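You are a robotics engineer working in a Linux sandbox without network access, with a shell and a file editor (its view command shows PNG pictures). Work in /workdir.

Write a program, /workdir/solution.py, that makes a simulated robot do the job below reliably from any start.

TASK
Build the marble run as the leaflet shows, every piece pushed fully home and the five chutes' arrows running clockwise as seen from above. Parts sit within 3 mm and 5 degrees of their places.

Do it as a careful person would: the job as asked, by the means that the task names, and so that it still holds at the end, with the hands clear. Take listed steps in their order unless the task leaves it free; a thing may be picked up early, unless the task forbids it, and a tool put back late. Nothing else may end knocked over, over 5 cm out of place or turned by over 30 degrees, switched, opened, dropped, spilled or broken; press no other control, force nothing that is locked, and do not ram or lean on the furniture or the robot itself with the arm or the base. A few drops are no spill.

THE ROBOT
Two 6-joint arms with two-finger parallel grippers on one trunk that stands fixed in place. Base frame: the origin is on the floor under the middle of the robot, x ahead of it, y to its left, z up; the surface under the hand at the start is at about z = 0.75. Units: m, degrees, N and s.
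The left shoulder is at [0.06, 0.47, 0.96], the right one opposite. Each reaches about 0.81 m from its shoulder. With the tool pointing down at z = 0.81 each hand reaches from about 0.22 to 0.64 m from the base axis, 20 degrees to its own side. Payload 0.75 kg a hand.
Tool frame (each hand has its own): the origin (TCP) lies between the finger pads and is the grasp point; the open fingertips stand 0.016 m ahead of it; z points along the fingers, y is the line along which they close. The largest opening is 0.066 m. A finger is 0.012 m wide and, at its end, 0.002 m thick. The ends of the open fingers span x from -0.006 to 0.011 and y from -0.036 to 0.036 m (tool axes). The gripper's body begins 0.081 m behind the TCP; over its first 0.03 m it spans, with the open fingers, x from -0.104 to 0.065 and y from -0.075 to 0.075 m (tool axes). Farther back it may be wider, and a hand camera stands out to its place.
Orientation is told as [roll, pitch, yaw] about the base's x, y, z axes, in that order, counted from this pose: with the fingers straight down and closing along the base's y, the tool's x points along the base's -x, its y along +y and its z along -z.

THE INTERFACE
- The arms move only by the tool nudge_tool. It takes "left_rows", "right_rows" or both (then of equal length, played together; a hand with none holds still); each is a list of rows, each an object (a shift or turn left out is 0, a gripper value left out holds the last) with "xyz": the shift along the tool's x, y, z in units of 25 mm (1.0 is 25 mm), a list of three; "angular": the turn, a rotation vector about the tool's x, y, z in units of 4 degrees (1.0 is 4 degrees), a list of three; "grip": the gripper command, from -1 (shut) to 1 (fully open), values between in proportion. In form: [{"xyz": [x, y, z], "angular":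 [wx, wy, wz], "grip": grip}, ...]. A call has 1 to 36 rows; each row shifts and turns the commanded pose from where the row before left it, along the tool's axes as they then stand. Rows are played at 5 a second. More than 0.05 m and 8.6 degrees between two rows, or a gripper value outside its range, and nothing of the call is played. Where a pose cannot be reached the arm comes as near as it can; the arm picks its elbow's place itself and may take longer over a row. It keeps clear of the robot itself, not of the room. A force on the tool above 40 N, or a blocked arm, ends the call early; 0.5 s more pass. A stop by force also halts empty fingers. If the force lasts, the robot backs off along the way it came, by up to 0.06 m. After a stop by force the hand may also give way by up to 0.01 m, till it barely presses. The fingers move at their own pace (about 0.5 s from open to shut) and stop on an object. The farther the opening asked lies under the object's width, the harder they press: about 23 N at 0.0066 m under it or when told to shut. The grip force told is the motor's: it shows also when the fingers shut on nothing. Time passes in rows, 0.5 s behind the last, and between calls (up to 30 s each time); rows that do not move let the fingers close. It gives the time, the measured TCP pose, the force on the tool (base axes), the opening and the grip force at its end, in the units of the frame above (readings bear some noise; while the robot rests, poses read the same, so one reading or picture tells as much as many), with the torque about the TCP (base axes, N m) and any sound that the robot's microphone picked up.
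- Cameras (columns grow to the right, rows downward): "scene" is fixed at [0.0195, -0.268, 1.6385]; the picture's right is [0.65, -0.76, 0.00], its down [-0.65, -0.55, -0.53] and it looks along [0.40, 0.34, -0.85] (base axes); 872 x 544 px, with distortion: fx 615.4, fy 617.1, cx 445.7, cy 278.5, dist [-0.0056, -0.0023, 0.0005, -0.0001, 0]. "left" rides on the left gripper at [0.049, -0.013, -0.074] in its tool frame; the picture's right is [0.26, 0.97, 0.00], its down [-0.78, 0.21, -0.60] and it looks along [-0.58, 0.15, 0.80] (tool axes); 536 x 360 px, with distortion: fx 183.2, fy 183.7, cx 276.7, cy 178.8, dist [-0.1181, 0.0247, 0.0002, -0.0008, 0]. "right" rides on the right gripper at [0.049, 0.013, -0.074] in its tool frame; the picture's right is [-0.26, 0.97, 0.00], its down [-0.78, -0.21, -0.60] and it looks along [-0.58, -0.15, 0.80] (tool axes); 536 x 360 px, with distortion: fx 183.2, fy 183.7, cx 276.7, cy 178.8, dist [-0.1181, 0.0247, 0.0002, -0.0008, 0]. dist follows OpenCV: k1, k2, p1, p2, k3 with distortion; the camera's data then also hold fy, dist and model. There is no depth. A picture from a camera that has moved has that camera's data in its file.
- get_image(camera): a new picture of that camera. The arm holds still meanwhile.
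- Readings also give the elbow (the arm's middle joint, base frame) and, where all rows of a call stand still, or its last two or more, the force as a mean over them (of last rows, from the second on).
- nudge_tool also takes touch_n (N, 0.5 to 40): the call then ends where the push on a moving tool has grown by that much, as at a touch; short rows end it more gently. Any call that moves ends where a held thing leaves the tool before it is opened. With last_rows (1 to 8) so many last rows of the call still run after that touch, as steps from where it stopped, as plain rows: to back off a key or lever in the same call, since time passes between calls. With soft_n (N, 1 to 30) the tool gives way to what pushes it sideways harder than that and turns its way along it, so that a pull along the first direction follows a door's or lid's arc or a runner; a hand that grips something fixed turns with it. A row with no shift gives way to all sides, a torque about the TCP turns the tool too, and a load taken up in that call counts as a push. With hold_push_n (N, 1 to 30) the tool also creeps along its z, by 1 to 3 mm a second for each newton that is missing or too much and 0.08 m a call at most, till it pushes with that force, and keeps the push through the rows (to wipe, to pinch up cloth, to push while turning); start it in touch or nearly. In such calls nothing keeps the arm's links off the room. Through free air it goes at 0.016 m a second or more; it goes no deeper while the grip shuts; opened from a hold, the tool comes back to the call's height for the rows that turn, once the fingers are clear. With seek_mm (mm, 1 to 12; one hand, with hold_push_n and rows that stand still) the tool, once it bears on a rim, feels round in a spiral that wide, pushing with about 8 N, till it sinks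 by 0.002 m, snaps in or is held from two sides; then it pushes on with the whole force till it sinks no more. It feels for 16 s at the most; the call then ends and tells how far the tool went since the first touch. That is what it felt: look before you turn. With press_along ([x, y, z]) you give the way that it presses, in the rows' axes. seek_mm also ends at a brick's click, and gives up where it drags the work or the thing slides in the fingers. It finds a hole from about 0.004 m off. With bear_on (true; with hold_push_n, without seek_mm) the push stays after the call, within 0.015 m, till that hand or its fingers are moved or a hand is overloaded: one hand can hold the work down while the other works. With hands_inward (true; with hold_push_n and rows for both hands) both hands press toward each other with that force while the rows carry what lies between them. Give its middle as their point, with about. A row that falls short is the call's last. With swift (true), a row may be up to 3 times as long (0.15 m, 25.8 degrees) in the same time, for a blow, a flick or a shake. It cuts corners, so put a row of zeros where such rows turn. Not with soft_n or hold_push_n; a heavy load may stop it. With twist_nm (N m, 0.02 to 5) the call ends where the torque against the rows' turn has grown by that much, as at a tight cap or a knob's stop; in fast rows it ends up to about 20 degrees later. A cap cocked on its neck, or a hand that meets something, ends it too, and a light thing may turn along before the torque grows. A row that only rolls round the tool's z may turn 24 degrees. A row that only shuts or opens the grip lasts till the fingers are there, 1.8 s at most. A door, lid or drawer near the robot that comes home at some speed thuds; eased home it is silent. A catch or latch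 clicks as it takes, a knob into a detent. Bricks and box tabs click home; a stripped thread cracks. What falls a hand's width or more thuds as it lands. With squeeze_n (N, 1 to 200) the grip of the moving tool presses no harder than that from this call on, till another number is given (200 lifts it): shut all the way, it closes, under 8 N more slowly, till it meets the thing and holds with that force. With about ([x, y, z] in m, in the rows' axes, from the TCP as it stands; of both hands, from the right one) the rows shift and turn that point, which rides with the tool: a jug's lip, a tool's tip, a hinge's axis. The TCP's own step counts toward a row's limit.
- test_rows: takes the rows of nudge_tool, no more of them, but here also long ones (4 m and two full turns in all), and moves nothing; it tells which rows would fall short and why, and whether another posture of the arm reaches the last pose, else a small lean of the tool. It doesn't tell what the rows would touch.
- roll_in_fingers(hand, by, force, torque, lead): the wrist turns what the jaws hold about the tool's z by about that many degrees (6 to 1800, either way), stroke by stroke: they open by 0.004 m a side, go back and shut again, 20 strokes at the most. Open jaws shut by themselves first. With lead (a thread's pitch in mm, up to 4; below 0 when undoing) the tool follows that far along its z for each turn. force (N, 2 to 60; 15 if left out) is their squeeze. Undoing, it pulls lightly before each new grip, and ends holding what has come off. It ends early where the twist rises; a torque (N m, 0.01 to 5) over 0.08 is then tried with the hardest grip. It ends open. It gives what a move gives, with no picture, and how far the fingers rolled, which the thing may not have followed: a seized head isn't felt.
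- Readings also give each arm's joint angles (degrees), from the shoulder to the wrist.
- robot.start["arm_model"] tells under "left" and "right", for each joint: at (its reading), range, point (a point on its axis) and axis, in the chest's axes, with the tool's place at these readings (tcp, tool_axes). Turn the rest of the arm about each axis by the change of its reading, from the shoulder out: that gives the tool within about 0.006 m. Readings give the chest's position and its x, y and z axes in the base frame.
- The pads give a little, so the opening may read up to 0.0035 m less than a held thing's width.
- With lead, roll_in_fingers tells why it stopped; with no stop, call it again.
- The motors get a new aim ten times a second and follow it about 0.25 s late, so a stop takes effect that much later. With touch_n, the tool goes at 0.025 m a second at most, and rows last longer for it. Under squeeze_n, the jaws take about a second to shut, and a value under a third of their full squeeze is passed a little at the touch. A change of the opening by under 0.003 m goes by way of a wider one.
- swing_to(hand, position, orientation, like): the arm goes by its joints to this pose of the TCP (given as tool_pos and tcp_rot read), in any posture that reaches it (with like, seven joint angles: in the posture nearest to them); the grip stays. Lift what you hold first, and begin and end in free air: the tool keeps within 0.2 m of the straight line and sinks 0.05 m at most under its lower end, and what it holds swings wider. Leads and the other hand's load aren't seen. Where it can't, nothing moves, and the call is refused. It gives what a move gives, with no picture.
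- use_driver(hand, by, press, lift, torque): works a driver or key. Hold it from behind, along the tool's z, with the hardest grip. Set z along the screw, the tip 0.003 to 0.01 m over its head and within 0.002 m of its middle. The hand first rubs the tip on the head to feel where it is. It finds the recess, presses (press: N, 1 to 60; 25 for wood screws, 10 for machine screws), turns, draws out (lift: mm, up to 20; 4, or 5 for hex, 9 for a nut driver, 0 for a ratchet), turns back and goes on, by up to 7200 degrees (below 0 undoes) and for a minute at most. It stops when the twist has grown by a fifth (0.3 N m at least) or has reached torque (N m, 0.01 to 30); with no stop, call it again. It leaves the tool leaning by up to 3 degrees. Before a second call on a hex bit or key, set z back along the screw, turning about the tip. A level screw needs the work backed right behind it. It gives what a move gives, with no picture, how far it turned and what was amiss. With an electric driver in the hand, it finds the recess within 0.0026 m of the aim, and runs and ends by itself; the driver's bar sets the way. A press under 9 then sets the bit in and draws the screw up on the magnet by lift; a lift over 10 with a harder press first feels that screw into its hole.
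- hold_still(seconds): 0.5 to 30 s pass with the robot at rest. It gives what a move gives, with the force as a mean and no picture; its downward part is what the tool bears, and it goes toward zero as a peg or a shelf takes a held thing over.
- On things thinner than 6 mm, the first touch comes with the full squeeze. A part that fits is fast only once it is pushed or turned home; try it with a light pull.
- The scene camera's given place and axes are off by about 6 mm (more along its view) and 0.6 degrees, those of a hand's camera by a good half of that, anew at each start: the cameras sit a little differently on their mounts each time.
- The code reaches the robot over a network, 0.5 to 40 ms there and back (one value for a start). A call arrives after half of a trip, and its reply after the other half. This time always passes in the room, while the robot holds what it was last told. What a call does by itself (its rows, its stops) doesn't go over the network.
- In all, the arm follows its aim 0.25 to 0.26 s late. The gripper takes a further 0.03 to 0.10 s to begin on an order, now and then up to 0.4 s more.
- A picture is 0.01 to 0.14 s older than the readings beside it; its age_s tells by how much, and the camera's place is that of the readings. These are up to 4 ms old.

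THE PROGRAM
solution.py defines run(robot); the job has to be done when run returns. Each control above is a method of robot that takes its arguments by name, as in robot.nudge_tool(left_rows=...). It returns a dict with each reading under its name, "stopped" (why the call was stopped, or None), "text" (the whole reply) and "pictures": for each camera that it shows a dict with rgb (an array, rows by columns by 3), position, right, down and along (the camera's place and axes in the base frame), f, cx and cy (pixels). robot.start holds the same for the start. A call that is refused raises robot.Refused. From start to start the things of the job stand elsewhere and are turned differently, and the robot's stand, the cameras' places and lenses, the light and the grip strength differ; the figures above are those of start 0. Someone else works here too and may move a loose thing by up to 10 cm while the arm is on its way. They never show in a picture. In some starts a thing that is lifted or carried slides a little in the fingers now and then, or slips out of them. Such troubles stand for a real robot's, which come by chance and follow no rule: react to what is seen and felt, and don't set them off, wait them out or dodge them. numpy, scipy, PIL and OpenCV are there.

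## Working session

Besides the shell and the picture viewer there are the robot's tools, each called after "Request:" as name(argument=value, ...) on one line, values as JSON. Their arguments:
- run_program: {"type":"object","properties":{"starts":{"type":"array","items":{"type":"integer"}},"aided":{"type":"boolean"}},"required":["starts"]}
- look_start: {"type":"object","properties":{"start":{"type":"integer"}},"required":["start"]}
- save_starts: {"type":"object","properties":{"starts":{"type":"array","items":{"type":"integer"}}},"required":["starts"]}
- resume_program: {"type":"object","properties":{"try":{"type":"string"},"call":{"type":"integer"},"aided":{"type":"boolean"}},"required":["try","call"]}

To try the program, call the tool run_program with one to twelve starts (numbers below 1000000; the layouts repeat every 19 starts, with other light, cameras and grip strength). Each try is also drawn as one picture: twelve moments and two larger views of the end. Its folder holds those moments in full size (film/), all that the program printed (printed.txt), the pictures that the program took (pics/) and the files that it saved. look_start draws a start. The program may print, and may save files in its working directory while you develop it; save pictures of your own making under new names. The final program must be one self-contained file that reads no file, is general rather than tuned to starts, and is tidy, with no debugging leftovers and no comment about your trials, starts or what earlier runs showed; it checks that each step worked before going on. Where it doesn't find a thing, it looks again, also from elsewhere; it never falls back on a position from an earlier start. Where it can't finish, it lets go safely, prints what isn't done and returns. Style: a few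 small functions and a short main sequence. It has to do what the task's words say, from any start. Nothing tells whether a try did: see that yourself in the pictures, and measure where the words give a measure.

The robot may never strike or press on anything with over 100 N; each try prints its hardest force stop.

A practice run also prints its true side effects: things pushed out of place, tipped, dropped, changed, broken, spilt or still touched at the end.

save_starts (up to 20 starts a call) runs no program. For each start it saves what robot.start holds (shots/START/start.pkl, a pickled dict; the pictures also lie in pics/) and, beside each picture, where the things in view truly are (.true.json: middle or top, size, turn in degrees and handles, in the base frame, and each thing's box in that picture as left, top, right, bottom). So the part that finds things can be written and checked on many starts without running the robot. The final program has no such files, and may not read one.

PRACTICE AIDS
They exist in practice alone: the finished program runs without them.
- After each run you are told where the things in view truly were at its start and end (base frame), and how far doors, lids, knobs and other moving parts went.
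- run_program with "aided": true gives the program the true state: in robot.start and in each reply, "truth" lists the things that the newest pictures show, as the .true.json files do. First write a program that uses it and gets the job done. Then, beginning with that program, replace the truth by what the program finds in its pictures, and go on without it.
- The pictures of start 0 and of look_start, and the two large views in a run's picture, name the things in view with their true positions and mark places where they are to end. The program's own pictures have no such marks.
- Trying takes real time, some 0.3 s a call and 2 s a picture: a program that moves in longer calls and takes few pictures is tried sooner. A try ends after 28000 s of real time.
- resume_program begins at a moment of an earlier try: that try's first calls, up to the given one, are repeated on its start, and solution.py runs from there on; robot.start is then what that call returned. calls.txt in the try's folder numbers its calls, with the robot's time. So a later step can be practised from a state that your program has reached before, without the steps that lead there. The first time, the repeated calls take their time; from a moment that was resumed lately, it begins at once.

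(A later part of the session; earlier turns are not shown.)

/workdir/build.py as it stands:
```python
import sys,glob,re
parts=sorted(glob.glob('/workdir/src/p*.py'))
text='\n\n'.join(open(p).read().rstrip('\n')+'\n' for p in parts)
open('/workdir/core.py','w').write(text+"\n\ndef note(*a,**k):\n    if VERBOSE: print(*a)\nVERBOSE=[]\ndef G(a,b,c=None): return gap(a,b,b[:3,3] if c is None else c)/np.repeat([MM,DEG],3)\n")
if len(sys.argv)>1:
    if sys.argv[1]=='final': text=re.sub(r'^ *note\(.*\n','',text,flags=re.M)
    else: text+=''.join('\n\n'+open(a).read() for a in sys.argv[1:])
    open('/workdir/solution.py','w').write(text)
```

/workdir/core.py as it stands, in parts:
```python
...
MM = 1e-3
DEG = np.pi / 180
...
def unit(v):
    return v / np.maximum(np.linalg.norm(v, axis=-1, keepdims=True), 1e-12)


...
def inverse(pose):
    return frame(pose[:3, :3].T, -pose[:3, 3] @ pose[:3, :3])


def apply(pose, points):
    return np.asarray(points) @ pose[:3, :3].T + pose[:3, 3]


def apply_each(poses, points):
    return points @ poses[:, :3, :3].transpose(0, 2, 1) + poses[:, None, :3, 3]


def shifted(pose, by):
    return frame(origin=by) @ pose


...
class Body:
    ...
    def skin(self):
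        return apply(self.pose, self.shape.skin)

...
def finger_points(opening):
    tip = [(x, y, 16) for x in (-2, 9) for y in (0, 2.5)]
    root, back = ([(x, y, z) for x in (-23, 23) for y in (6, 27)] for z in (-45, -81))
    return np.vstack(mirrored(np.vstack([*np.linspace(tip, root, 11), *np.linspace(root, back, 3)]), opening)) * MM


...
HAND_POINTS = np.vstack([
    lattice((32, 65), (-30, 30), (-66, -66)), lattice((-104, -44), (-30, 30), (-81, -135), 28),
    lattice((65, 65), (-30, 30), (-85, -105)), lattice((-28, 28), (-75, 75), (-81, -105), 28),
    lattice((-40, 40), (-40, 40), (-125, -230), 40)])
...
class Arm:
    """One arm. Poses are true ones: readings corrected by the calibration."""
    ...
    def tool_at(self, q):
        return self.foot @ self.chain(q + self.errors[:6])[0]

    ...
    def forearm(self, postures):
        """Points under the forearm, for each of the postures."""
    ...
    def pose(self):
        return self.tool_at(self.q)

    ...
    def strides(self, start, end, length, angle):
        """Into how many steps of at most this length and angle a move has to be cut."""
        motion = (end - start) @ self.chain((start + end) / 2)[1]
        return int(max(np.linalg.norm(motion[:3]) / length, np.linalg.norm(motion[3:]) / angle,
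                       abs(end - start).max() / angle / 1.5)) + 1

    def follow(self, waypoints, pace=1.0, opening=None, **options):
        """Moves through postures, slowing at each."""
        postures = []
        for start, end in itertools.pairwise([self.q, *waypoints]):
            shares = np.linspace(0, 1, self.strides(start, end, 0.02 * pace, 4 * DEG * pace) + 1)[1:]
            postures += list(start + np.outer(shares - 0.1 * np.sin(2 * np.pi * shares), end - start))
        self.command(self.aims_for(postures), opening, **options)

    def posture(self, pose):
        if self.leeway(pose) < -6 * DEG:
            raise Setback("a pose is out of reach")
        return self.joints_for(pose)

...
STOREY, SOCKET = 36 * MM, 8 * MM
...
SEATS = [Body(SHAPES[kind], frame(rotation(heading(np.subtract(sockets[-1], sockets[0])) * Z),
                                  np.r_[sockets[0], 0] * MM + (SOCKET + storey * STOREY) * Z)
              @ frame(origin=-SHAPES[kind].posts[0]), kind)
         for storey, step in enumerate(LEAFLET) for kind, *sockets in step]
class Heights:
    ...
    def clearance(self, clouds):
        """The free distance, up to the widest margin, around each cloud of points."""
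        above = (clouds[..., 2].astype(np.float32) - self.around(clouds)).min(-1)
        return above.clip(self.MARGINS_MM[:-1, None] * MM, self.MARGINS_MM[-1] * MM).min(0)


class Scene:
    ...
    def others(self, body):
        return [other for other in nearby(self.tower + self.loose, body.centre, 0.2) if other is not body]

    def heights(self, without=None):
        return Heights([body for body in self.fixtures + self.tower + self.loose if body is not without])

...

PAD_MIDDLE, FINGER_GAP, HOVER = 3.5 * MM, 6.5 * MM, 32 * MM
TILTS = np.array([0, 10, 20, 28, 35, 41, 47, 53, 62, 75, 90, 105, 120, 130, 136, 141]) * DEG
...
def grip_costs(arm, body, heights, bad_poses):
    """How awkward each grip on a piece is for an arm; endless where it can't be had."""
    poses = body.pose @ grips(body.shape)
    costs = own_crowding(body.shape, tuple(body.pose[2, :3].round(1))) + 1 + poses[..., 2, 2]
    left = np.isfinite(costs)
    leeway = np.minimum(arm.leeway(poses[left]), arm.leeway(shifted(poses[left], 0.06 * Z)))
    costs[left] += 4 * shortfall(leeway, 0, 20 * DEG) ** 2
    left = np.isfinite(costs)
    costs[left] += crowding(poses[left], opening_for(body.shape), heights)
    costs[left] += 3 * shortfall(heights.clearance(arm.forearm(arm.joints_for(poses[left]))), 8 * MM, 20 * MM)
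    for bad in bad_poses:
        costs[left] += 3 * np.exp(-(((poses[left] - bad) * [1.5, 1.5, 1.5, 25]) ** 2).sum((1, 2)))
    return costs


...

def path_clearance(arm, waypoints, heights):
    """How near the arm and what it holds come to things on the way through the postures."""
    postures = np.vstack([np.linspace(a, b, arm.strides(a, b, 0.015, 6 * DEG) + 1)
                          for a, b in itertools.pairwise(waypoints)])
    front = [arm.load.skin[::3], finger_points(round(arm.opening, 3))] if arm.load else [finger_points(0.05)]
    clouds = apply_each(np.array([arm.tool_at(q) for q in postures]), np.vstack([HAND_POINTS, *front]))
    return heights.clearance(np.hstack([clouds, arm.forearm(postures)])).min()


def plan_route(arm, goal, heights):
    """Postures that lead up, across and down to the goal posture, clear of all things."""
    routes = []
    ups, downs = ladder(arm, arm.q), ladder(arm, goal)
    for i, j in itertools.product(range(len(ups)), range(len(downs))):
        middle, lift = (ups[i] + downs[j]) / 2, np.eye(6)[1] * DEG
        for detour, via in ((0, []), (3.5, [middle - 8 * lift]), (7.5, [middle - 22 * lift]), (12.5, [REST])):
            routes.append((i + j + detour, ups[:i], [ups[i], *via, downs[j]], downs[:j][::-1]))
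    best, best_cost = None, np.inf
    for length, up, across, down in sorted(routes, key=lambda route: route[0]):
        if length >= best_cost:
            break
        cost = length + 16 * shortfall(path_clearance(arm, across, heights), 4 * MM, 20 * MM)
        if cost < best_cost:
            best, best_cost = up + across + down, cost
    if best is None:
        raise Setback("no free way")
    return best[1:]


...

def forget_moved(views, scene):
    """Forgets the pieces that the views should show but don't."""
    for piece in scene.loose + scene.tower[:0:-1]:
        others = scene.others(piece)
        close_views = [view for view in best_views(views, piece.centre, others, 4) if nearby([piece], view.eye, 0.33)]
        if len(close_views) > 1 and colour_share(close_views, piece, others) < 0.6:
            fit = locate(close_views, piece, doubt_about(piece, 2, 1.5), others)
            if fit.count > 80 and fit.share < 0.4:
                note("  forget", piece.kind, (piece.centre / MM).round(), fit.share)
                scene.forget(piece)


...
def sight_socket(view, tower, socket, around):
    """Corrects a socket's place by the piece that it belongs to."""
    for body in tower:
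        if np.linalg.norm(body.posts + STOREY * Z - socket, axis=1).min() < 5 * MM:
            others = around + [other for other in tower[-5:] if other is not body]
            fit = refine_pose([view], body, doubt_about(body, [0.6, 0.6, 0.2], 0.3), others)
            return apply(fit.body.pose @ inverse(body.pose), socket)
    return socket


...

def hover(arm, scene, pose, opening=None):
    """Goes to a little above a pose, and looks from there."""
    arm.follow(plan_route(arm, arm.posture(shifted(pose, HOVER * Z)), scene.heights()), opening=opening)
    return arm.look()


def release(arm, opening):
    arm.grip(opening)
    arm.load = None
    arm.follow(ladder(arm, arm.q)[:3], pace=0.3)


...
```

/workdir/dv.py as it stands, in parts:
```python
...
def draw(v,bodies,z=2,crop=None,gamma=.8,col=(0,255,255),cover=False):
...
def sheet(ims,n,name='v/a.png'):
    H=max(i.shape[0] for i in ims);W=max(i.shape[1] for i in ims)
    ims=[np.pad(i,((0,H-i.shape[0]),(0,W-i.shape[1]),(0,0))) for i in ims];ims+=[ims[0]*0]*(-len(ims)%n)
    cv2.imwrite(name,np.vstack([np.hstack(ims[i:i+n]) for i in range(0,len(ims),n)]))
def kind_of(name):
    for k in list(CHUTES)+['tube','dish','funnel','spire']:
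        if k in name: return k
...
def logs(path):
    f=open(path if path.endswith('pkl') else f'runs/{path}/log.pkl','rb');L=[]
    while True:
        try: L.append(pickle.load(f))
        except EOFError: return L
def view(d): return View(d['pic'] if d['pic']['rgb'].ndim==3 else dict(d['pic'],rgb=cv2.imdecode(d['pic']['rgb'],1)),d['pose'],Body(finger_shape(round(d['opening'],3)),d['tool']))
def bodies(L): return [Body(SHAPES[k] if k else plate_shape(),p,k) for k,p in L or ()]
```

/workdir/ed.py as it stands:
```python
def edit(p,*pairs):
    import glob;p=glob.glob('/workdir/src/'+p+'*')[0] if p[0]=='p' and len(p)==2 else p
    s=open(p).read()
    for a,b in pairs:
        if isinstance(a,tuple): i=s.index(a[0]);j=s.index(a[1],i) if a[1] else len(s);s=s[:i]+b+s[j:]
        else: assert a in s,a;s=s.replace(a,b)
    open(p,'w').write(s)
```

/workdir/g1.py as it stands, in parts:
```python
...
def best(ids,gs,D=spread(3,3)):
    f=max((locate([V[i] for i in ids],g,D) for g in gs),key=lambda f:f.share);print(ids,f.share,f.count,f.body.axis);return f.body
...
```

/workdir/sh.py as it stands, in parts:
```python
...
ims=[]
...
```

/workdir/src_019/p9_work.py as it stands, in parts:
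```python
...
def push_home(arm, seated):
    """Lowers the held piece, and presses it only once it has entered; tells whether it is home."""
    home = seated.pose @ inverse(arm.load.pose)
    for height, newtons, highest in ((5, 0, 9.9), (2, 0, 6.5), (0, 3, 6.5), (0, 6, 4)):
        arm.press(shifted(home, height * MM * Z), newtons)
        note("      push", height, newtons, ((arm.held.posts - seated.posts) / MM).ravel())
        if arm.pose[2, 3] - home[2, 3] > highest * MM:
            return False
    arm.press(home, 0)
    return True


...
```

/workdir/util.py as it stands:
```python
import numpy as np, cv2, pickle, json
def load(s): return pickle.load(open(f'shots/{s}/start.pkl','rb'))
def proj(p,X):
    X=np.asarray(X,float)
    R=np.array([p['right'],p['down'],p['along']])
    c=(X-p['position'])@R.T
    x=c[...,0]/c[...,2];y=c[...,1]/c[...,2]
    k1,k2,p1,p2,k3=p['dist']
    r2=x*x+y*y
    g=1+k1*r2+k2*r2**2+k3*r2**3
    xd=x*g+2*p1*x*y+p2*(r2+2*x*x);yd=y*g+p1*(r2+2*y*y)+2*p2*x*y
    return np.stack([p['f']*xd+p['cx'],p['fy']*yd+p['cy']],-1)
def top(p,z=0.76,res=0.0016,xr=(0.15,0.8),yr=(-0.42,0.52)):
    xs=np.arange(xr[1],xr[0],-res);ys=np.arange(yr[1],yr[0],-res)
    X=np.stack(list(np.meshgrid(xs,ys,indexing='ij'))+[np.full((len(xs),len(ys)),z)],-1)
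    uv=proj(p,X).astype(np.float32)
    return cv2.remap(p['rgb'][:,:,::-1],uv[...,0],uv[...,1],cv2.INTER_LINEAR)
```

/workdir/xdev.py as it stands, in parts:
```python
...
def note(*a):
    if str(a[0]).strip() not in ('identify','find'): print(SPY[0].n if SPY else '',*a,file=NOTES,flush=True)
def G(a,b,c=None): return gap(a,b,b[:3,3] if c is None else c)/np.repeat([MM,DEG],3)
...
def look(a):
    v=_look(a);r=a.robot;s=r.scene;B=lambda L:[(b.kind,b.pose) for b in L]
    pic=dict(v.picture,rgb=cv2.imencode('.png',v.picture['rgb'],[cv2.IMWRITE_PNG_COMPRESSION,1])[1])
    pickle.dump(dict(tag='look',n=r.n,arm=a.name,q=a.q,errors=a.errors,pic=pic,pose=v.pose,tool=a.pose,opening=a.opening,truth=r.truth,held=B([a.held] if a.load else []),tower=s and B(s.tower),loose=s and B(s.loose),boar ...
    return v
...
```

```bash
cd /workdir && cat sh.py; cat > s2.py <<'E'
from dv import *
import sys
L=logs(sys.argv[1]);ims=[]
for n in map(int,sys.argv[2:]):
    d=[d for d in L if d['n']==n][0];v=view(d)
    ims.append(draw(v,bodies(d['held']),1.5))
    print(n,d['opening'],[(kind_of(t['name']),t['centre'],t['yaw'],t['tilt']) for t in d['truth'] or [] if kind_of(t['name']) and np.linalg.norm(np.array(t['centre'][:2])-d['board'][:2,3])<.13])
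sheet(ims,2)
E
python s2.py 021_start3 210 218 220 229; sed -n '213,230p' runs/021_start3/calls.txt | cut -c1-200
```

```text
from dv import *
import sys
ims=[]
for a in sys.argv[1:]:
    r,ns=a.split(':');L={d['n']:d for d in logs(r)}
    for n in ns.split(','):
        d=L[int(n)];v=view(d);im=draw(v,bodies(d['tower'])+bodies(d['held'])+bodies(d['loose']),1.5)
        cv2.putText(im,a.split(':')[0]+':'+n,(5,18),0,.6,(0,0,255),2);ims.append(im)
sheet(ims,2)
210 0.0454 [('dish', [0.497, 0.002, 0.786], -45.0, 0), ('blue', [0.468, -0.019, 0.822], 90.0, 0), ('tube', [0.567, -0.069, 0.822], -98.0, 0), ('tube', [0.567, -0.069, 0.786], -146.0, 0), ('tube', [0.567, 0.03, 0.822], -88.0, 0), ('tube', [0.467, -0.069, 0.786], -77.0, 0), ('tube', [0.566, 0.031, 0.858], 83.0, 0), ('tube', [0.567, 0.031, 0.786], 174.0, 0)]
218 0.0301 [('dish', [0.497, 0.002, 0.786], -45.0, 0), ('blue', [0.468, -0.019, 0.822], 90.0, 0), ('red', [0.514, -0.072, 0.862], 179.0, 15), ('tube', [0.58, -0.054, 0.823], -97.0, 21), ('tube', [0.571, -0.064, 0.79], -148.0, 21), ('tube', [0.567, 0.03, 0.822], -88.0, 0), ('tube', [0.467, -0.069, 0.786], -77.0, 0), ('tube', [0.566, 0.031, 0.858], 83.0, 0), ('tube', [0.567, 0.031, 0.786], 174.0, 0)]
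220 0.0301 [('dish', [0.497, 0.002, 0.786], -45.0, 0), ('blue', [0.468, -0.019, 0.822], 90.0, 0), ('red', [0.517, -0.068, 0.871], 179.0, 3), ('tube', [0.58, -0.054, 0.823], -97.0, 22), ('tube', [0.571, -0.064, 0.79], -148.0, 21), ('tube', [0.567, 0.03, 0.822], -88.0, 0), ('tube', [0.468, -0.069, 0.786], -77.0, 0), ('tube', [0.566, 0.031, 0.858], 83.0, 0), ('tube', [0.567, 0.031, 0.786], 174.0, 0)]
229 0.0454 [('dish', [0.497, 0.002, 0.786], -45.0, 0), ('blue', [0.468, -0.019, 0.822], 89.0, 0), ('red', [0.515, -0.086, 0.83], 160.0, 43), ('tube', [0.618, 0.003, 0.772], 178.0, 90), ('tube', [0.588, -0.047, 0.788], 145.0, 91), ('tube', [0.567, 0.03, 0.822], -88.0, 0), ('tube', [0.467, -0.069, 0.786], -77.0, 0), ('tube', [0.566, 0.031, 0.858], 83.0, 0), ('tube', [0.567, 0.031, 0.786], 174.0, 0)]
213 337.6 s get_image
214 338.4 s swing_to
215 340.3 s nudge_tool
216 341.4 s nudge_tool
217 347.2 s nudge_tool
218 347.3 s get_image
219 348.4 s swing_to
220 348.5 s get_image
221 349.4 s swing_to
222 351.1 s nudge_tool
223 352.1 s nudge_tool
224 353.1 s nudge_tool
225 354.3 s nudge_tool
226 355.5 s nudge_tool
227 356.7 s nudge_tool
228 359.0 s nudge_tool
229 359.0 s get_image
230 362.1 s nudge_tool
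```

View /workdir/v/a.png

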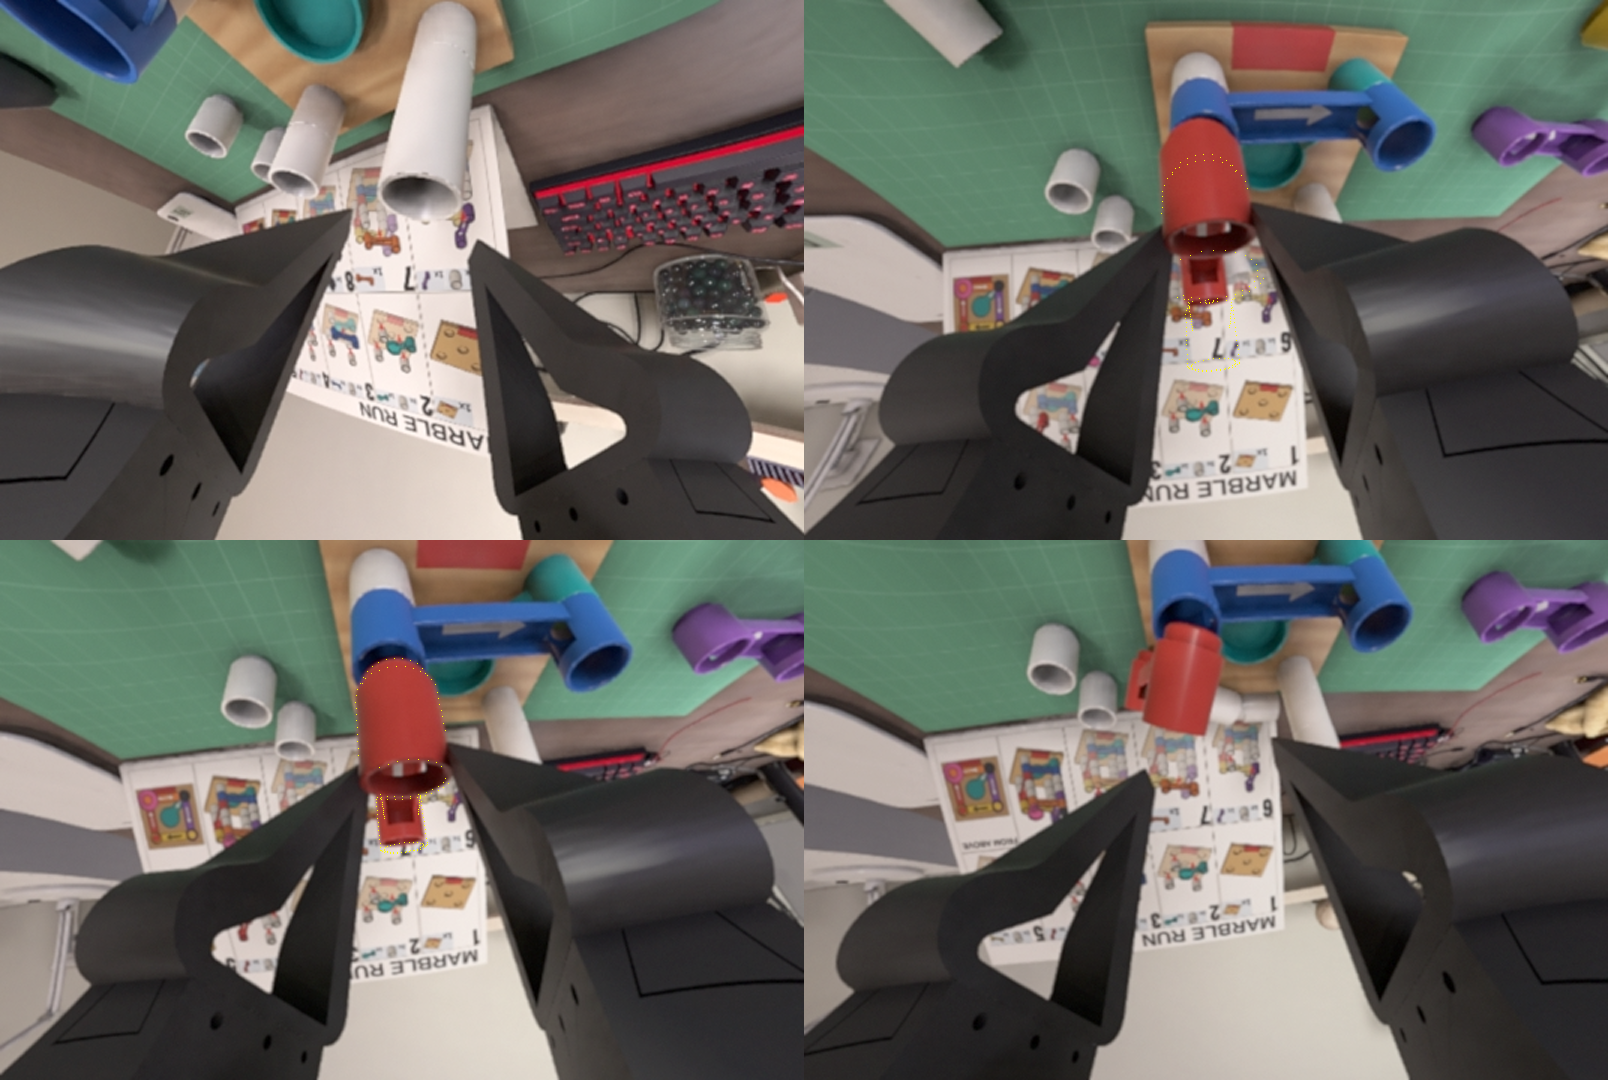

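```bash
cd /workdir && cat > sl.py <<'E'
import glob,sys,re,numpy as np
num=lambda s:[float(x) for x in re.findall(r'-?\d+\.?\d*',s)]
n=0
for r in sorted(sum((glob.glob('runs/'+g) for g in sys.argv[1:]),[])):
    try: f=open(r+'/notes.txt')
    except OSError: continue
    plan=''
    for l in f:
        w=l.split()
        if len(w)<2: continue
        if w[1]=='plan': plan=' '.join(w[2:4]+w[8:14]+w[-1:]);n+=1
        if w[1]=='load':
            g=np.array(num(l.split('] [')[1]))
            if np.linalg.norm(g[:3])>4 or np.linalg.norm(g[3:])>5: print(r[5:],plan,'|',' '.join(w))
        if w[1]=='SETBACK' and 'there is no' not in l and 'where it was' not in l: print(r[5:],plan,'|',' '.join(w)[:90])
print(n)
E
python sl.py '01[4-8]*' '02*'
```

```text
014_start13 spire right hold 0 tilt 35 az 300 SEAT | 494 load [(0.49, 45), (0.75, 44)] [ 0. -0.1 -2.5 1.6 -7.1 -1.1]
014_start13 spire right hold 0 tilt 35 az 300 SEAT | 496 SETBACK the tower isn't as expected
014_start13 spire right hold 0 tilt 41 az 285 SEAT | 511 load [(0.6, 45), (0.64, 45)] [-0.2 0. 0.7 0.2 -5.8 -0.1]
014_start13 spire right hold 0 tilt 41 az 285 SEAT | 513 SETBACK the tower isn't as expected
014_start13 spire right hold 0 tilt 41 az 285 SEAT | 528 SETBACK the tower isn't as expected
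014_start13 spire right hold 0 tilt 41 az 285 SEAT | 542 SETBACK the tower isn't as expected
014_start13 spire right hold 0 tilt 41 az 285 SEAT | 556 SETBACK the tower isn't as expected
014_start13 spire left hold 0 tilt 28 az 0 SEAT | 584 SETBACK the tower isn't as expected
014_start13 spire left hold 0 tilt 41 az 30 SEAT | 598 SETBACK the tower isn't as expected
014_start13 spire left hold 0 tilt 28 az 0 SEAT | 612 load [(0.75, 44), (0.86, 43)] [ 0.5 -0. -1. -0.4 -5.3 0.2]
014_start13 spire left hold 0 tilt 28 az 0 SEAT | 612 SETBACK the tower isn't as expected
014_start13 spire left hold 0 tilt 41 az 30 SEAT | 625 SETBACK the tower isn't as expected
014_start13 spire left hold 0 tilt 28 az 0 SEAT | 638 SETBACK the tower isn't as expected
014_start13 spire left hold 0 tilt 53 az 30 SEAT | 652 SETBACK the tower isn't as expected
014_start13 spire left hold 0 tilt 35 az 30 SEAT | 666 load [(0.6, 43), (0.81, 42)] [-0.5 -0. 0.5 -0.3 -7.7 0.2]
014_start13 spire left hold 0 tilt 35 az 30 SEAT | 666 SETBACK the tower isn't as expected
014_start13 spire left hold 0 tilt 47 az 30 SEAT | 680 SETBACK the tower isn't as expected
014_start13 spire right hold 0 tilt 41 az 45 SEAT | 695 SETBACK the tower isn't as expected
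014_start13 spire left hold 0 tilt 53 az 30 SEAT | 710 SETBACK the tower isn't as expected
014_start13 spire right hold 0 tilt 47 az 165 SEAT | 725 SETBACK the tower isn't as expected
014_start13 spire right hold 0 tilt 53 az 45 SEAT | 739 SETBACK the tower isn't as expected
014_start13 spire left hold 0 tilt 53 az 45 SEAT | 755 SETBACK the tower isn't as expected
014_start13 spire left hold 0 tilt 53 az 45 SEAT | 757 SETBACK the arm fell short
014_start16 purple left hold 0 tilt 20 az 0 SEAT | 388 SETBACK stopped in row 14 (left hand): the held thing left the tool; the commanded pos
014_start16 funnel left hold 0 tilt 41 az 0 SEAT | 573 SETBACK no funnel piece within reach
017_start1 spire right hold 0 tilt 47 az 315 SEAT | 437 load [(0.52, 48), (0.61, 46)] [ 0.1 0.3 0.2 0.5 -6. -0.5]
017_start10 spire left hold 0 tilt 20 az 135 SEAT | 467 SETBACK the spire piece doesn't go in
017_start10 spire left hold 0 tilt 20 az 135 SEAT | 546 SETBACK the spire piece doesn't go in
017_start10 spire left hold 0 tilt 20 az 135 SEAT | 615 load [(0.61, 41), (0.73, 41)] [ 3.3 -1.1 -3.1 0.7 -1. -0. ]
017_start10 spire left hold 0 tilt 20 az 135 SEAT | 623 SETBACK the spire piece doesn't go in
017_start10 spire left hold 0 tilt 20 az 135 SEAT | 625 load [(0.35, 37), (0.93, 35)] [-4.4 1. 3.9 1.6 -6.1 -0.1]
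017_start11 red right hold 1 tilt 20 az 195 SEAT | 219 SETBACK stopped in row 9 (right hand): the held thing left the tool; the commanded pos
017_start14 spire left hold 0 tilt 28 az 60 SEAT | 479 load [(0.6, 45), (0.64, 45)] [ 0.6 -0.1 -2.2 -0.1 -5.8 0. ]
017_start2 purple left hold 0 tilt 28 az 345 SEAT | 353 SETBACK found no way to fetch the next tube piece
017_start3 spire right hold 0 tilt 41 az 0 SEAT | 404 load [(0.54, 46), (0.62, 46)] [ 0.7 0.4 -0.4 -0.2 -5.2 0.2]
017_start4 spire right hold 0 tilt 28 az 255 SEAT | 407 load [(0.61, 44), (0.84, 43)] [ 1.1 0. -1.5 0.5 -5.8 -0.3]
017_start4 spire right hold 0 tilt 28 az 255 SEAT | 417 load [(0.44, 45), (0.5, 40)] [ 4.1 -0.6 8.4 0.1 -7.4 -0. ]
017_start9 spire right hold 0 tilt 35 az 285 SEAT | 469 SETBACK the spire piece doesn't go in
018_start38 tube right hold 0 tilt 0 az 0 1.0 | 244 load [(0.88, 51), (0.94, 50)] [ 0.9 -0. 4.6 -0.1 -1.2 -0. ]
018_start40 tube left hold 2 tilt 130s az 255 0.0 | 66 load [(0.61, 38), (0.94, 34)] [-5.3 0.2 1. -1. 5. -1.4]
018_start52 funnel left hold 0 tilt 75 az 285 SEAT | 464 SETBACK stopped in row 9 (left hand): the held thing left the tool; the commanded pose
018_start53 spire right hold 0 tilt 28 az 0 SEAT | 412 load [(0.6, 43), (0.69, 42)] [ 0.4 0. -0.8 0.1 -5.6 -0. ]
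018_start59 tube left hold 2 tilt -130s az 90 0.0 | 93 load [(0.34, 48), (0.96, 44)] [ 0.5 0.4 3.2 5.9 2.3 -6.8]
021_start196 blue left hold 0 tilt -10 az 210 1.0 | 187 SETBACK stopped in row 12 (left hand): the held thing left the tool; the commanded pos
021_start196 tube right hold 0 tilt 47 az 270 SEAT | 362 load [(0.58, 71), (0.7, 73)] [ 0.8 0.4 -2.7 0.7 -5.3 -0.8]
021_start3 red right hold 4 tilt 20 az 195 SEAT | 218 load [(0.23, 134), (0.54, 133)] [ 6.8 0.4 14.2 -0.9 13.1 0.9]
021_start3 red right hold 4 tilt 20 az 195 SEAT | 229 SETBACK the red piece isn't seen to be home
021_start3 tube right hold 0 tilt 28 az 240 SEAT | 278 SETBACK the tower isn't as expected
021_start3 tube right hold 0 tilt 62 az 270 SEAT | 723 SETBACK too many tries without headway
021_start7 spire right hold 0 tilt 35 az 240 SEAT | 399 load [(0.57, 46), (0.69, 45)] [ 1. 0.2 -1.9 0.9 -5.3 -0.7]
717
```

```bash
cd /workdir && cp src_019/p9_work.py src/p9_work.py && cat > x6.py <<'E'
_press,_grip,_ph,_cs=Arm.press,Arm.grip,push_home,check_seated
ON=[];OUT=[]
def probe(a,tag):
    if not ON: return
    T=a.robot.get_image(camera='scene')['truth'];s=a.robot.scene
    P=np.array([t['centre'] for t in T]);c=a.pose[:3,3];v=unit((c-a.shoulder)*[1,1,0])
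    seats=[b.pose for b in SEATS[:min(len(s.built),4)]]+[SEATS[len(s.built)].pose]
    D=[]
    for i,b in enumerate(SEATS[:min(len(s.built),4)]+[SEATS[len(s.built)]]):
        n=apply(s.board.pose@b.pose,[.04085*(b.kind=='dish'),0,.022]);D.append(n)
    off=np.round((apply(inverse(a.foot),s.board.pose[:3,3])-[.02,.03,0])/.05)*.05+[.02,.03,0]-s.board.pose[:3,3];off[2]=0
    E=[]
    for n in D:
        d=P-n-off;d=d[np.linalg.norm(d*[1,1,.5],axis=1).argmin()];E.append(d if np.linalg.norm(d)<.016 else d*np.nan)
    E=np.array(E)/MM
    OUT.append('%s %.1f/%.1f,%.0f r%.1f,%.1f'%(tag,np.nanmean(E[:-1]@v) if np.isfinite(E[:-1]).any() else np.nan,E[-1]@v,E[-1,2],(c-ON[0])@v/MM,(c-ON[0])[2]/MM))
def press(a,pose,n): _press(a,pose,n);probe(a,'p%g'%n)
def grip(a,o): _grip(a,o);probe(a,'open')
def push_home(a,seated):
    ON[:]=[(seated.pose@inverse(a.load.pose))[:3,3]];OUT[:]=[seated.kind+a.name[0]];probe(a,'line');return _ph(a,seated)
def check_seated(a,scene,piece):
    ON.clear();note('PROBE',' | '.join(OUT));_cs(a,scene,piece)
    if len(scene.built)>=7: raise KeyboardInterrupt
Arm.press,Arm.grip=press,grip
_run2=run
def run(robot):
    try: _run2(robot)
    except KeyboardInterrupt: pass
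E
python build.py xdev.py x6.py
```

```text
(no output)
```

Request:
run_program(starts=[196,7,3], aided=true)

```text
start 196: the program ran to its end; ended at 355 s after 251 calls; force stops 0; side effects: none; picture: runs/022_start196/film.png
truly, at the start (base frame, m): finish dish middle [0.391, 0.012, 0.776], turned 6.0 degrees; blue chute middle [0.63, 0.285, 0.778], turned -88.0 degrees; red chute middle [0.398, -0.062, 0.775], turned 175.0 degrees; yellow chute middle [0.43, 0.275, 0.778], turned 177.0 degrees; purple chute middle [0.565, 0.29, 0.778], turned -92.0 degrees; orange chute middle [0.429, 0.379, 0.775], turned 104.0 degrees; column tube middle [0.63, -0.1, 0.778], turned -90.0 degrees; column tube middle [0.63, -0.163, 0.778], turned -90.0 degrees; column tube middle [0.61, -0.258, 0.778], turned 21.0 degrees; column tube middle [0.564, -0.1, 0.778], turned -90.0 degrees; column tube middle [0.478, -0.237, 0.778], turned -74.0 degrees; column tube middle [0.509, -0.121, 0.778], turned 106.0 degrees; column tube middle [0.348, -0.205, 0.772], turned 179.0 degrees; column tube middle [0.403, -0.253, 0.778], turned 1.0 degrees; column tube middle [0.71, 0.251, 0.772], turned 91.0 degrees; column tube middle [0.496, 0.366, 0.777], turned 70.0 degrees
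truly, at the end (base frame, m): finish dish middle [0.548, 0.05, 0.786], turned -45.0 degrees; blue chute middle [0.519, 0.029, 0.822], turned 90.0 degrees; red chute middle [0.398, -0.062, 0.775], turned 175.0 degrees; yellow chute middle [0.43, 0.275, 0.778], turned 177.0 degrees; purple chute middle [0.565, 0.29, 0.778], turned -92.0 degrees; orange chute middle [0.429, 0.379, 0.775], turned 104.0 degrees; column tube middle [0.63, -0.1, 0.778], turned -90.0 degrees; column tube middle [0.63, -0.163, 0.778], turned -90.0 degrees; column tube middle [0.619, -0.022, 0.786], turned 6.0 degrees; column tube middle [0.564, -0.1, 0.778], turned -90.0 degrees; column tube middle [0.519, -0.021, 0.786], turned -164.0 degrees; column tube middle [0.509, -0.121, 0.778], turned 106.0 degrees; column tube middle [0.348, -0.205, 0.772], turned 179.0 degrees; column tube middle [0.619, -0.022, 0.822], turned -33.0 degrees; column tube middle [0.619, 0.079, 0.822], turned 91.0 degrees; column tube middle [0.619, 0.078, 0.786], turned 143.0 degrees

start 7: the program ran to its end; ended at 329 s after 242 calls; force stops 0; side effects: none; picture: runs/022_start7/film.png
truly, at the start (base frame, m): finish dish middle [0.387, -0.021, 0.778], turned -87.0 degrees; blue chute middle [0.58, 0.235, 0.778], turned -88.0 degrees; red chute middle [0.432, -0.201, 0.778], turned 4.0 degrees; yellow chute middle [0.45, 0.235, 0.778], turned 88.0 degrees; purple chute middle [0.515, 0.24, 0.778], turned -92.0 degrees; orange chute middle [0.351, 0.128, 0.778], turned -91.0 degrees; column tube middle [0.575, -0.163, 0.778], turned -96.0 degrees; column tube middle [0.56, -0.226, 0.778], turned -40.0 degrees; column tube middle [0.557, -0.303, 0.778], turned 96.0 degrees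; column tube middle [0.498, 0.105, 0.778], turned 179.0 degrees; column tube middle [0.31, -0.261, 0.772], turned 28.0 degrees; column tube middle [0.503, -0.278, 0.778], turned -116.0 degrees; column tube middle [0.391, -0.15, 0.778], turned -179.0 degrees; column tube middle [0.301, -0.192, 0.772], turned 71.0 degrees; column tube middle [0.575, 0.115, 0.778], turned -90.0 degrees; column tube middle [0.276, -0.01, 0.765], turned -85.0 degrees
truly, at the end (base frame, m): finish dish middle [0.498, 0.002, 0.786], turned -45.0 degrees; blue chute middle [0.469, -0.019, 0.822], turned 90.0 degrees; red chute middle [0.432, -0.201, 0.778], turned 4.0 degrees; yellow chute middle [0.45, 0.235, 0.778], turned 88.0 degrees; purple chute middle [0.515, 0.24, 0.778], turned -92.0 degrees; orange chute middle [0.351, 0.128, 0.778], turned -91.0 degrees; column tube middle [0.575, -0.163, 0.778], turned -96.0 degrees; column tube middle [0.469, -0.069, 0.786], turned -132.0 degrees; column tube middle [0.568, -0.07, 0.822], turned 39.0 degrees; column tube middle [0.569, 0.03, 0.786], turned 137.0 degrees; column tube middle [0.31, -0.261, 0.772], turned 28.0 degrees; column tube middle [0.569, -0.07, 0.786], turned -143.0 degrees; column tube middle [0.391, -0.15, 0.778], turned -179.0 degrees; column tube middle [0.301, -0.192, 0.772], turned 71.0 degrees; column tube middle [0.569, 0.031, 0.822], turned -133.0 degrees; column tube middle [0.276, -0.01, 0.765], turned -85.0 degrees

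start 3: the program ran to its end; ended at 300 s after 234 calls; force stops 0; side effects: none; picture: runs/022_start3/film.png
truly, at the start (base frame, m): finish dish middle [0.359, -0.054, 0.778], turned -47.0 degrees; blue chute middle [0.607, 0.232, 0.775], turned -171.0 degrees; red chute middle [0.321, -0.274, 0.775], turned 110.0 degrees; yellow chute middle [0.433, 0.248, 0.778], turned -94.0 degrees; purple chute middle [0.502, 0.23, 0.778], turned 83.0 degrees; orange chute middle [0.38, 0.235, 0.778], turned -87.0 degrees; column tube middle [0.58, -0.15, 0.778], turned -90.0 degrees; column tube middle [0.58, -0.213, 0.778], turned -90.0 degrees; column tube middle [0.573, -0.317, 0.778], turned -139.0 degrees; column tube middle [0.395, -0.233, 0.778], turned 43.0 degrees; column tube middle [0.529, -0.222, 0.778], turned -67.0 degrees; column tube middle [0.514, -0.276, 0.778], turned -90.0 degrees; column tube middle [0.53, -0.166, 0.778], turned -168.0 degrees; column tube middle [0.396, -0.175, 0.778], turned -161.0 degrees; column tube middle [0.66, 0.17, 0.772], turned 94.0 degrees; column tube middle [0.472, 0.1, 0.778], turned 115.0 degrees
truly, at the end (base frame, m): finish dish middle [0.497, 0.002, 0.786], turned -45.0 degrees; blue chute middle [0.468, -0.019, 0.822], turned 90.0 degrees; red chute middle [0.321, -0.274, 0.775], turned 110.0 degrees; yellow chute middle [0.433, 0.248, 0.778], turned -94.0 degrees; purple chute middle [0.502, 0.23, 0.778], turned 83.0 degrees; orange chute middle [0.38, 0.235, 0.778], turned -87.0 degrees; column tube middle [0.58, -0.15, 0.778], turned -90.0 degrees; column tube middle [0.568, -0.068, 0.822], turned -44.0 degrees; column tube middle [0.568, 0.031, 0.822], turned -68.0 degrees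; column tube middle [0.395, -0.233, 0.778], turned 43.0 degrees; column tube middle [0.529, -0.222, 0.778], turned -67.0 degrees; column tube middle [0.468, -0.069, 0.786], turned -76.0 degrees; column tube middle [0.568, -0.068, 0.786], turned -128.0 degrees; column tube middle [0.396, -0.175, 0.778], turned -161.0 degrees; column tube middle [0.66, 0.17, 0.772], turned 94.0 degrees; column tube middle [0.567, 0.031, 0.786], turned 173.0 degrees
```

```bash
cd /workdir && grep -h PROBE runs/022*/notes.txt
```

```text
71 PROBE tubel | line nan/3.1,11 r-0.0,11.4 | p0 nan/3.1,6 r-0.3,5.9 | p0 nan/4.5,1 r1.0,1.1 | p3 nan/3.7,0 r0.4,-0.1 | p6 nan/2.9,0 r0.0,-0.1 | p0 nan/4.5,3 r1.0,3.3 | open nan/4.5,0 r1.0,3.6
97 PROBE tuber | line 1.3/-4.5,10 r-0.1,10.5 | p0 1.3/-4.3,5 r0.4,5.0 | p0 0.7/-5.1,0 r-0.6,-0.2 | p3 1.3/-4.3,0 r0.5,-0.2 | p6 1.3/-3.7,0 r0.6,-0.5 | p0 1.3/-4.3,0 r0.3,0.0 | open 1.3/-4.3,0 r0.0,0.0
126 PROBE dishl | line 2.5/-0.5,8 r-0.6,8.2 | p0 2.5/0.2,6 r-0.0,5.2 | p0 2.9/0.2,2 r1.0,1.9 | p3 2.9/0.2,0 r1.0,-0.8 | p6 1.8/-1.2,0 r-0.4,-0.8 | p0 3.2/1.6,4 r1.4,4.5 | open 3.2/0.9,0 r2.0,5.2
155 PROBE tuber | line -0.8/0.5,9 r0.7,10.0 | p0 -0.8/-0.9,5 r-0.4,5.5 | p0 -0.8/-0.9,1 r0.1,1.0 | p3 -0.8/0.5,0 r0.8,-0.1 | p6 -1.1/-0.9,0 r-0.4,0.4 | p0 -1.6/-0.9,0 r-0.5,0.3 | open -1.6/-0.9,0 r0.1,-1.3
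181 PROBE tubel | line 0.7/3.5,11 r0.1,11.6 | p0 0.5/3.5,4 r-0.3,4.7 | p0 0.5/2.9,1 r-1.0,1.3 | p3 0.7/4.9,-0 r0.4,-0.1 | p6 0.5/3.5,-0 r-0.3,0.2 | p0 0.5/3.5,-0 r-0.4,0.5 | open 0.5/3.5,-0 r-0.1,0.4
208 PROBE tuber | line -1.5/-5.7,10 r-0.2,9.8 | p0 -1.5/-4.9,5 r0.9,5.2 | p0 -1.5/-5.7,-0 r0.4,0.3 | p3 -1.5/-5.7,-0 r0.6,0.1 | p6 -1.5/-5.7,-0 r0.1,0.1 | p0 -1.6/-4.1,3 r0.9,3.4 | open -1.8/-5.7,-0 r1.1,4.1
250 PROBE bluel | line 0.7/-0.4,10 r0.5,10.3 | p0 0.3/-1.9,4 r-1.0,4.3 | p0 0.3/-1.2,3 r0.1,2.8 | p3 0.3/-1.9,-0 r-0.8,-0.6 | p6 0.3/-1.9,-0 r-0.8,-0.7 | p0 0.3/-1.9,-0 r-0.5,-0.7 | open 0.3/-1.9,-0 r-0.2,-0.6
71 PROBE tubel | line nan/-4.0,10 r-0.3,11.0 | p0 nan/-3.2,5 r0.6,5.3 | p0 nan/-3.2,2 r0.6,2.0 | p3 nan/-3.2,0 r0.6,0.1 | p6 nan/-3.2,0 r0.5,0.2 | p0 nan/-3.2,0 r0.2,0.5 | open nan/-3.2,0 r0.2,0.3
98 PROBE tuber | line -0.3/2.4,9 r-0.3,8.9 | p0 -0.3/3.2,5 r0.2,5.3 | p0 -0.3/2.4,2 r-0.2,2.0 | p3 -0.3/3.2,0 r0.5,-0.4 | p6 -0.3/2.4,0 r-0.1,-0.4 | p0 -0.3/3.2,1 r0.4,0.8 | open -0.3/3.2,0 r1.2,2.2
126 PROBE dishl | line -1.6/-1.9,10 r-0.1,9.2 | p0 -1.6/-1.2,7 r-0.1,6.2 | p0 -2.3/-0.5,4 r0.9,3.1 | p3 -3.7/-1.9,0 r0.0,-1.7 | p6 -4.1/-2.6,0 r-1.1,-1.4 | p0 -4.1/-1.9,2 r-0.5,0.4 | open -4.1/-1.9,0 r0.1,1.5
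155 PROBE tuber | line 0.1/-0.8,9 r0.1,9.5 | p0 0.1/-1.5,5 r-0.4,5.5 | p0 0.1/-0.8,2 r-0.1,2.2 | p3 0.1/-0.8,0 r-0.2,-0.1 | p6 0.1/-0.8,0 r-0.1,-0.2 | p0 0.1/-0.8,0 r-0.2,0.1 | open 0.1/-0.8,0 r-0.5,0.6
180 PROBE tuber | line -0.1/-0.7,11 r-0.0,11.2 | p0 -0.1/-1.4,4 r-0.1,4.4 | p0 -0.1/-1.4,1 r-0.9,1.4 | p3 -0.3/-2.1,-0 r-0.5,0.3 | p6 -0.1/-2.1,-0 r-0.3,0.2 | p0 -0.3/-2.1,-0 r-0.5,0.4 | open -0.3/-0.7,-0 r-0.7,-1.0
206 PROBE tuber | line -0.5/2.2,8 r-0.0,8.8 | p0 -0.7/2.2,4 r-0.5,4.3 | p0 -0.7/3.0,1 r0.7,0.9 | p3 -0.7/2.2,-0 r-0.4,-0.1 | p6 -0.7/3.0,-0 r0.6,-0.4 | p0 -0.5/3.6,-0 r1.2,0.4 | open -0.5/2.8,-0 r1.4,0.9
233 PROBE bluel | line -3.6/-0.5,9 r-0.3,9.8 | p0 -3.6/-0.5,3 r-0.0,3.9 | p0 -3.8/-1.2,-0 r-0.8,1.1 | p3 -3.6/-0.5,-0 r-0.2,0.0 | p6 -3.6/-0.5,-0 r-0.2,-0.1 | p0 -3.6/-0.5,-0 r0.0,0.1 | open -3.6/-0.5,-0 r1.1,-0.2
71 PROBE tubel | line nan/-2.0,12 r0.4,11.3 | p0 nan/-2.7,6 r0.4,5.7 | p0 nan/-2.0,3 r0.5,3.0 | p3 nan/-2.8,0 r0.4,-0.5 | p6 nan/-4.2,0 r-1.4,-0.3 | p0 nan/-2.0,1 r0.6,1.3 | open nan/-2.0,0 r0.6,1.2
97 PROBE tuber | line -0.2/2.6,11 r0.4,11.6 | p0 -0.2/2.0,5 r0.0,5.6 | p0 -0.2/1.2,2 r0.0,1.9 | p3 -0.2/1.2,0 r0.0,0.2 | p6 -0.2/1.2,0 r0.1,0.0 | p0 -0.2/1.2,0 r0.0,0.4 | open -0.2/1.2,0 r-0.3,0.1
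123 PROBE dishl | line -1.4/-0.6,11 r0.4,11.3 | p0 -1.4/-1.2,6 r0.0,5.5 | p0 -2.1/-1.2,2 r-0.1,2.1 | p3 -2.1/-1.2,0 r0.1,-0.4 | p6 -2.1/-1.2,0 r0.2,-0.4 | p0 -2.1/-0.6,0 r0.1,-0.2 | open -2.1/-1.2,0 r0.2,-0.4
149 PROBE tuber | line 0.6/-0.0,11 r0.2,11.7 | p0 0.6/-0.0,5 r-0.0,5.8 | p0 0.6/0.7,2 r0.4,3.0 | p3 0.4/-0.7,0 r-0.3,0.3 | p6 0.4/-0.0,0 r0.0,0.2 | p0 0.6/-0.0,0 r0.1,0.4 | open 0.6/-0.0,0 r-0.3,-0.5
175 PROBE tubel | line -1.2/-4.2,10 r-0.4,10.5 | p0 -1.2/-4.1,6 r-0.3,6.0 | p0 -1.3/-4.1,2 r-0.3,2.2 | p3 -1.3/-3.4,-0 r0.0,-0.3 | p6 -1.2/-3.4,-0 r0.3,-0.4 | p0 -1.5/-5.6,1 r-2.0,0.9 | open -1.2/-3.4,-0 r-2.8,0.8
204 PROBE tuber | line -0.0/1.9,11 r1.0,11.3 | p0 -0.4/-0.3,4 r-1.3,4.3 | p0 -0.4/-0.3,3 r-1.1,3.2 | p3 -0.2/0.5,-0 r0.1,-0.1 | p6 -0.2/0.5,-0 r-0.3,-0.2 | p0 -0.4/0.5,-0 r-0.4,-0.4 | open -0.2/0.5,-0 r-0.3,-0.5
241 PROBE bluel | line -1.0/-1.8,11 r-0.0,11.2 | p0 -1.4/-1.8,4 r-0.3,4.1 | p0 -1.4/-1.1,2 r0.1,2.0 | p3 -1.0/-1.1,-0 r0.1,-0.6 | p6 -1.0/-1.1,-0 r0.1,-0.5 | p0 -1.0/-1.1,-0 r0.3,-0.4 | open -1.0/-0.4,-0 r0.3,-0.4
```

```bash
cd /workdir && cat > e1.py <<'E'
from ed import edit
edit('p8',
(('def path_clearance','def plan_route'),'''def path_clearance(arm, waypoints, heights):
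    """How near the arm and what it holds come to things on the way through the postures.

    A way on which a drooping load would touch something counts as half free at best.
    """
    postures = np.vstack([np.linspace(a, b, arm.strides(a, b, 0.015, 6 * DEG) + 1)
                          for a, b in itertools.pairwise(waypoints)])
    poses = np.array([arm.tool_at(q) for q in postures])
    hand = np.vstack([HAND_POINTS, finger_points(round(arm.opening, 3) if arm.load else 0.05)])
    free = heights.clearance(np.hstack([apply_each(poses, hand), arm.forearm(postures)])).min()
    if not arm.load:
        return free
    load = apply_each(poses, arm.load.skin[::3])
    droop = 0.3 * np.linalg.norm(load[..., :2] - poses[:, None, :2, 3], axis=2, keepdims=True)
    return min(free, heights.clearance(load).min(), 10 * MM + heights.clearance(load - droop * Z).min() / 2)


'''),
('PAD_MIDDLE, FINGER_GAP, HOVER = 3.5 * MM, 6.5 * MM, 32 * MM','PAD_MIDDLE, FINGER_GAP, HOVER, HIGH_HOVER = 3.5 * MM, 6.5 * MM, 32 * MM, 60 * MM'),
('shifted(poses[left], 0.06 * Z)','shifted(poses[left], HIGH_HOVER * Z)'))
edit('p9',
('''def forget_moved(views, scene):
    """Forgets the pieces that the views should show but don't."""
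''','''def has_socket(body, point):
    return np.linalg.norm(body.posts + STOREY * Z - point, axis=1).min() < 5 * MM


def forget_moved(views, scene):
    """Forgets the pieces that the views should show but don't, unless others still stand on them."""
'''),
('''        others = scene.others(piece)
        close_views''','''        others = scene.others(piece)
        if any(has_socket(piece, post) for other in others for post in other.posts):
            continue
        close_views'''),
('''        if np.linalg.norm(body.posts + STOREY * Z - socket, axis=1).min() < 5 * MM:
''','''        if has_socket(body, socket):
'''),
(('def hover(','def release'),'''def hover(arm, scene, pose, opening=None):
    """Goes to a little above a pose, higher with a long piece that might droop, and looks from there."""
    height = HIGH_HOVER if arm.load and not arm.load.shape.round else HOVER
    arm.follow(plan_route(arm, arm.posture(shifted(pose, height * Z)), scene.heights()), opening=opening)
    return arm.look()


'''),
('''    arm.press(home, 0)
''','''    arm.press(home, 2)
'''))
E
python e1.py && cat > x7.py <<'E'
_rel=release
def release(a,o):
    p=a.pose;_g=a.grip
    def g(o): _g(o);note('    opened',G(a.pose,p)[:3],G(a.pose,LAST[0])[:3] if LAST else '');LAST.clear()
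    a.grip=g
    try: _rel(a,o)
    finally: del a.grip
LAST=[];_press=Arm.press
def press(a,pose,n):
    _press(a,pose,n)
    if n==6: LAST[:]=[a.pose]
Arm.press=press
E
python build.py xdev.py x7.py && OMP_NUM_THREADS=1 python pl3.py '018_start5[0-3]'
```

```text
== runs/018_start50
tubR4.5/0> tubL8.3/-105> moves 20 cpu 20
== runs/018_start51
disR4.0/28 bluL4.5/-10> yelL5.6/0> tubL3.5/41 funL3.6/62 moves 20 cpu 18
== runs/018_start52
bluL15.8/105> bluL6.3/53> oraL20.9/-90> oraL6.3/-47> funL5.5/75 moves 22 cpu 34
== runs/018_start53
bluL4.8/28> yelL5.1/28> tubL3.4/53 moves 20 cpu 19
```

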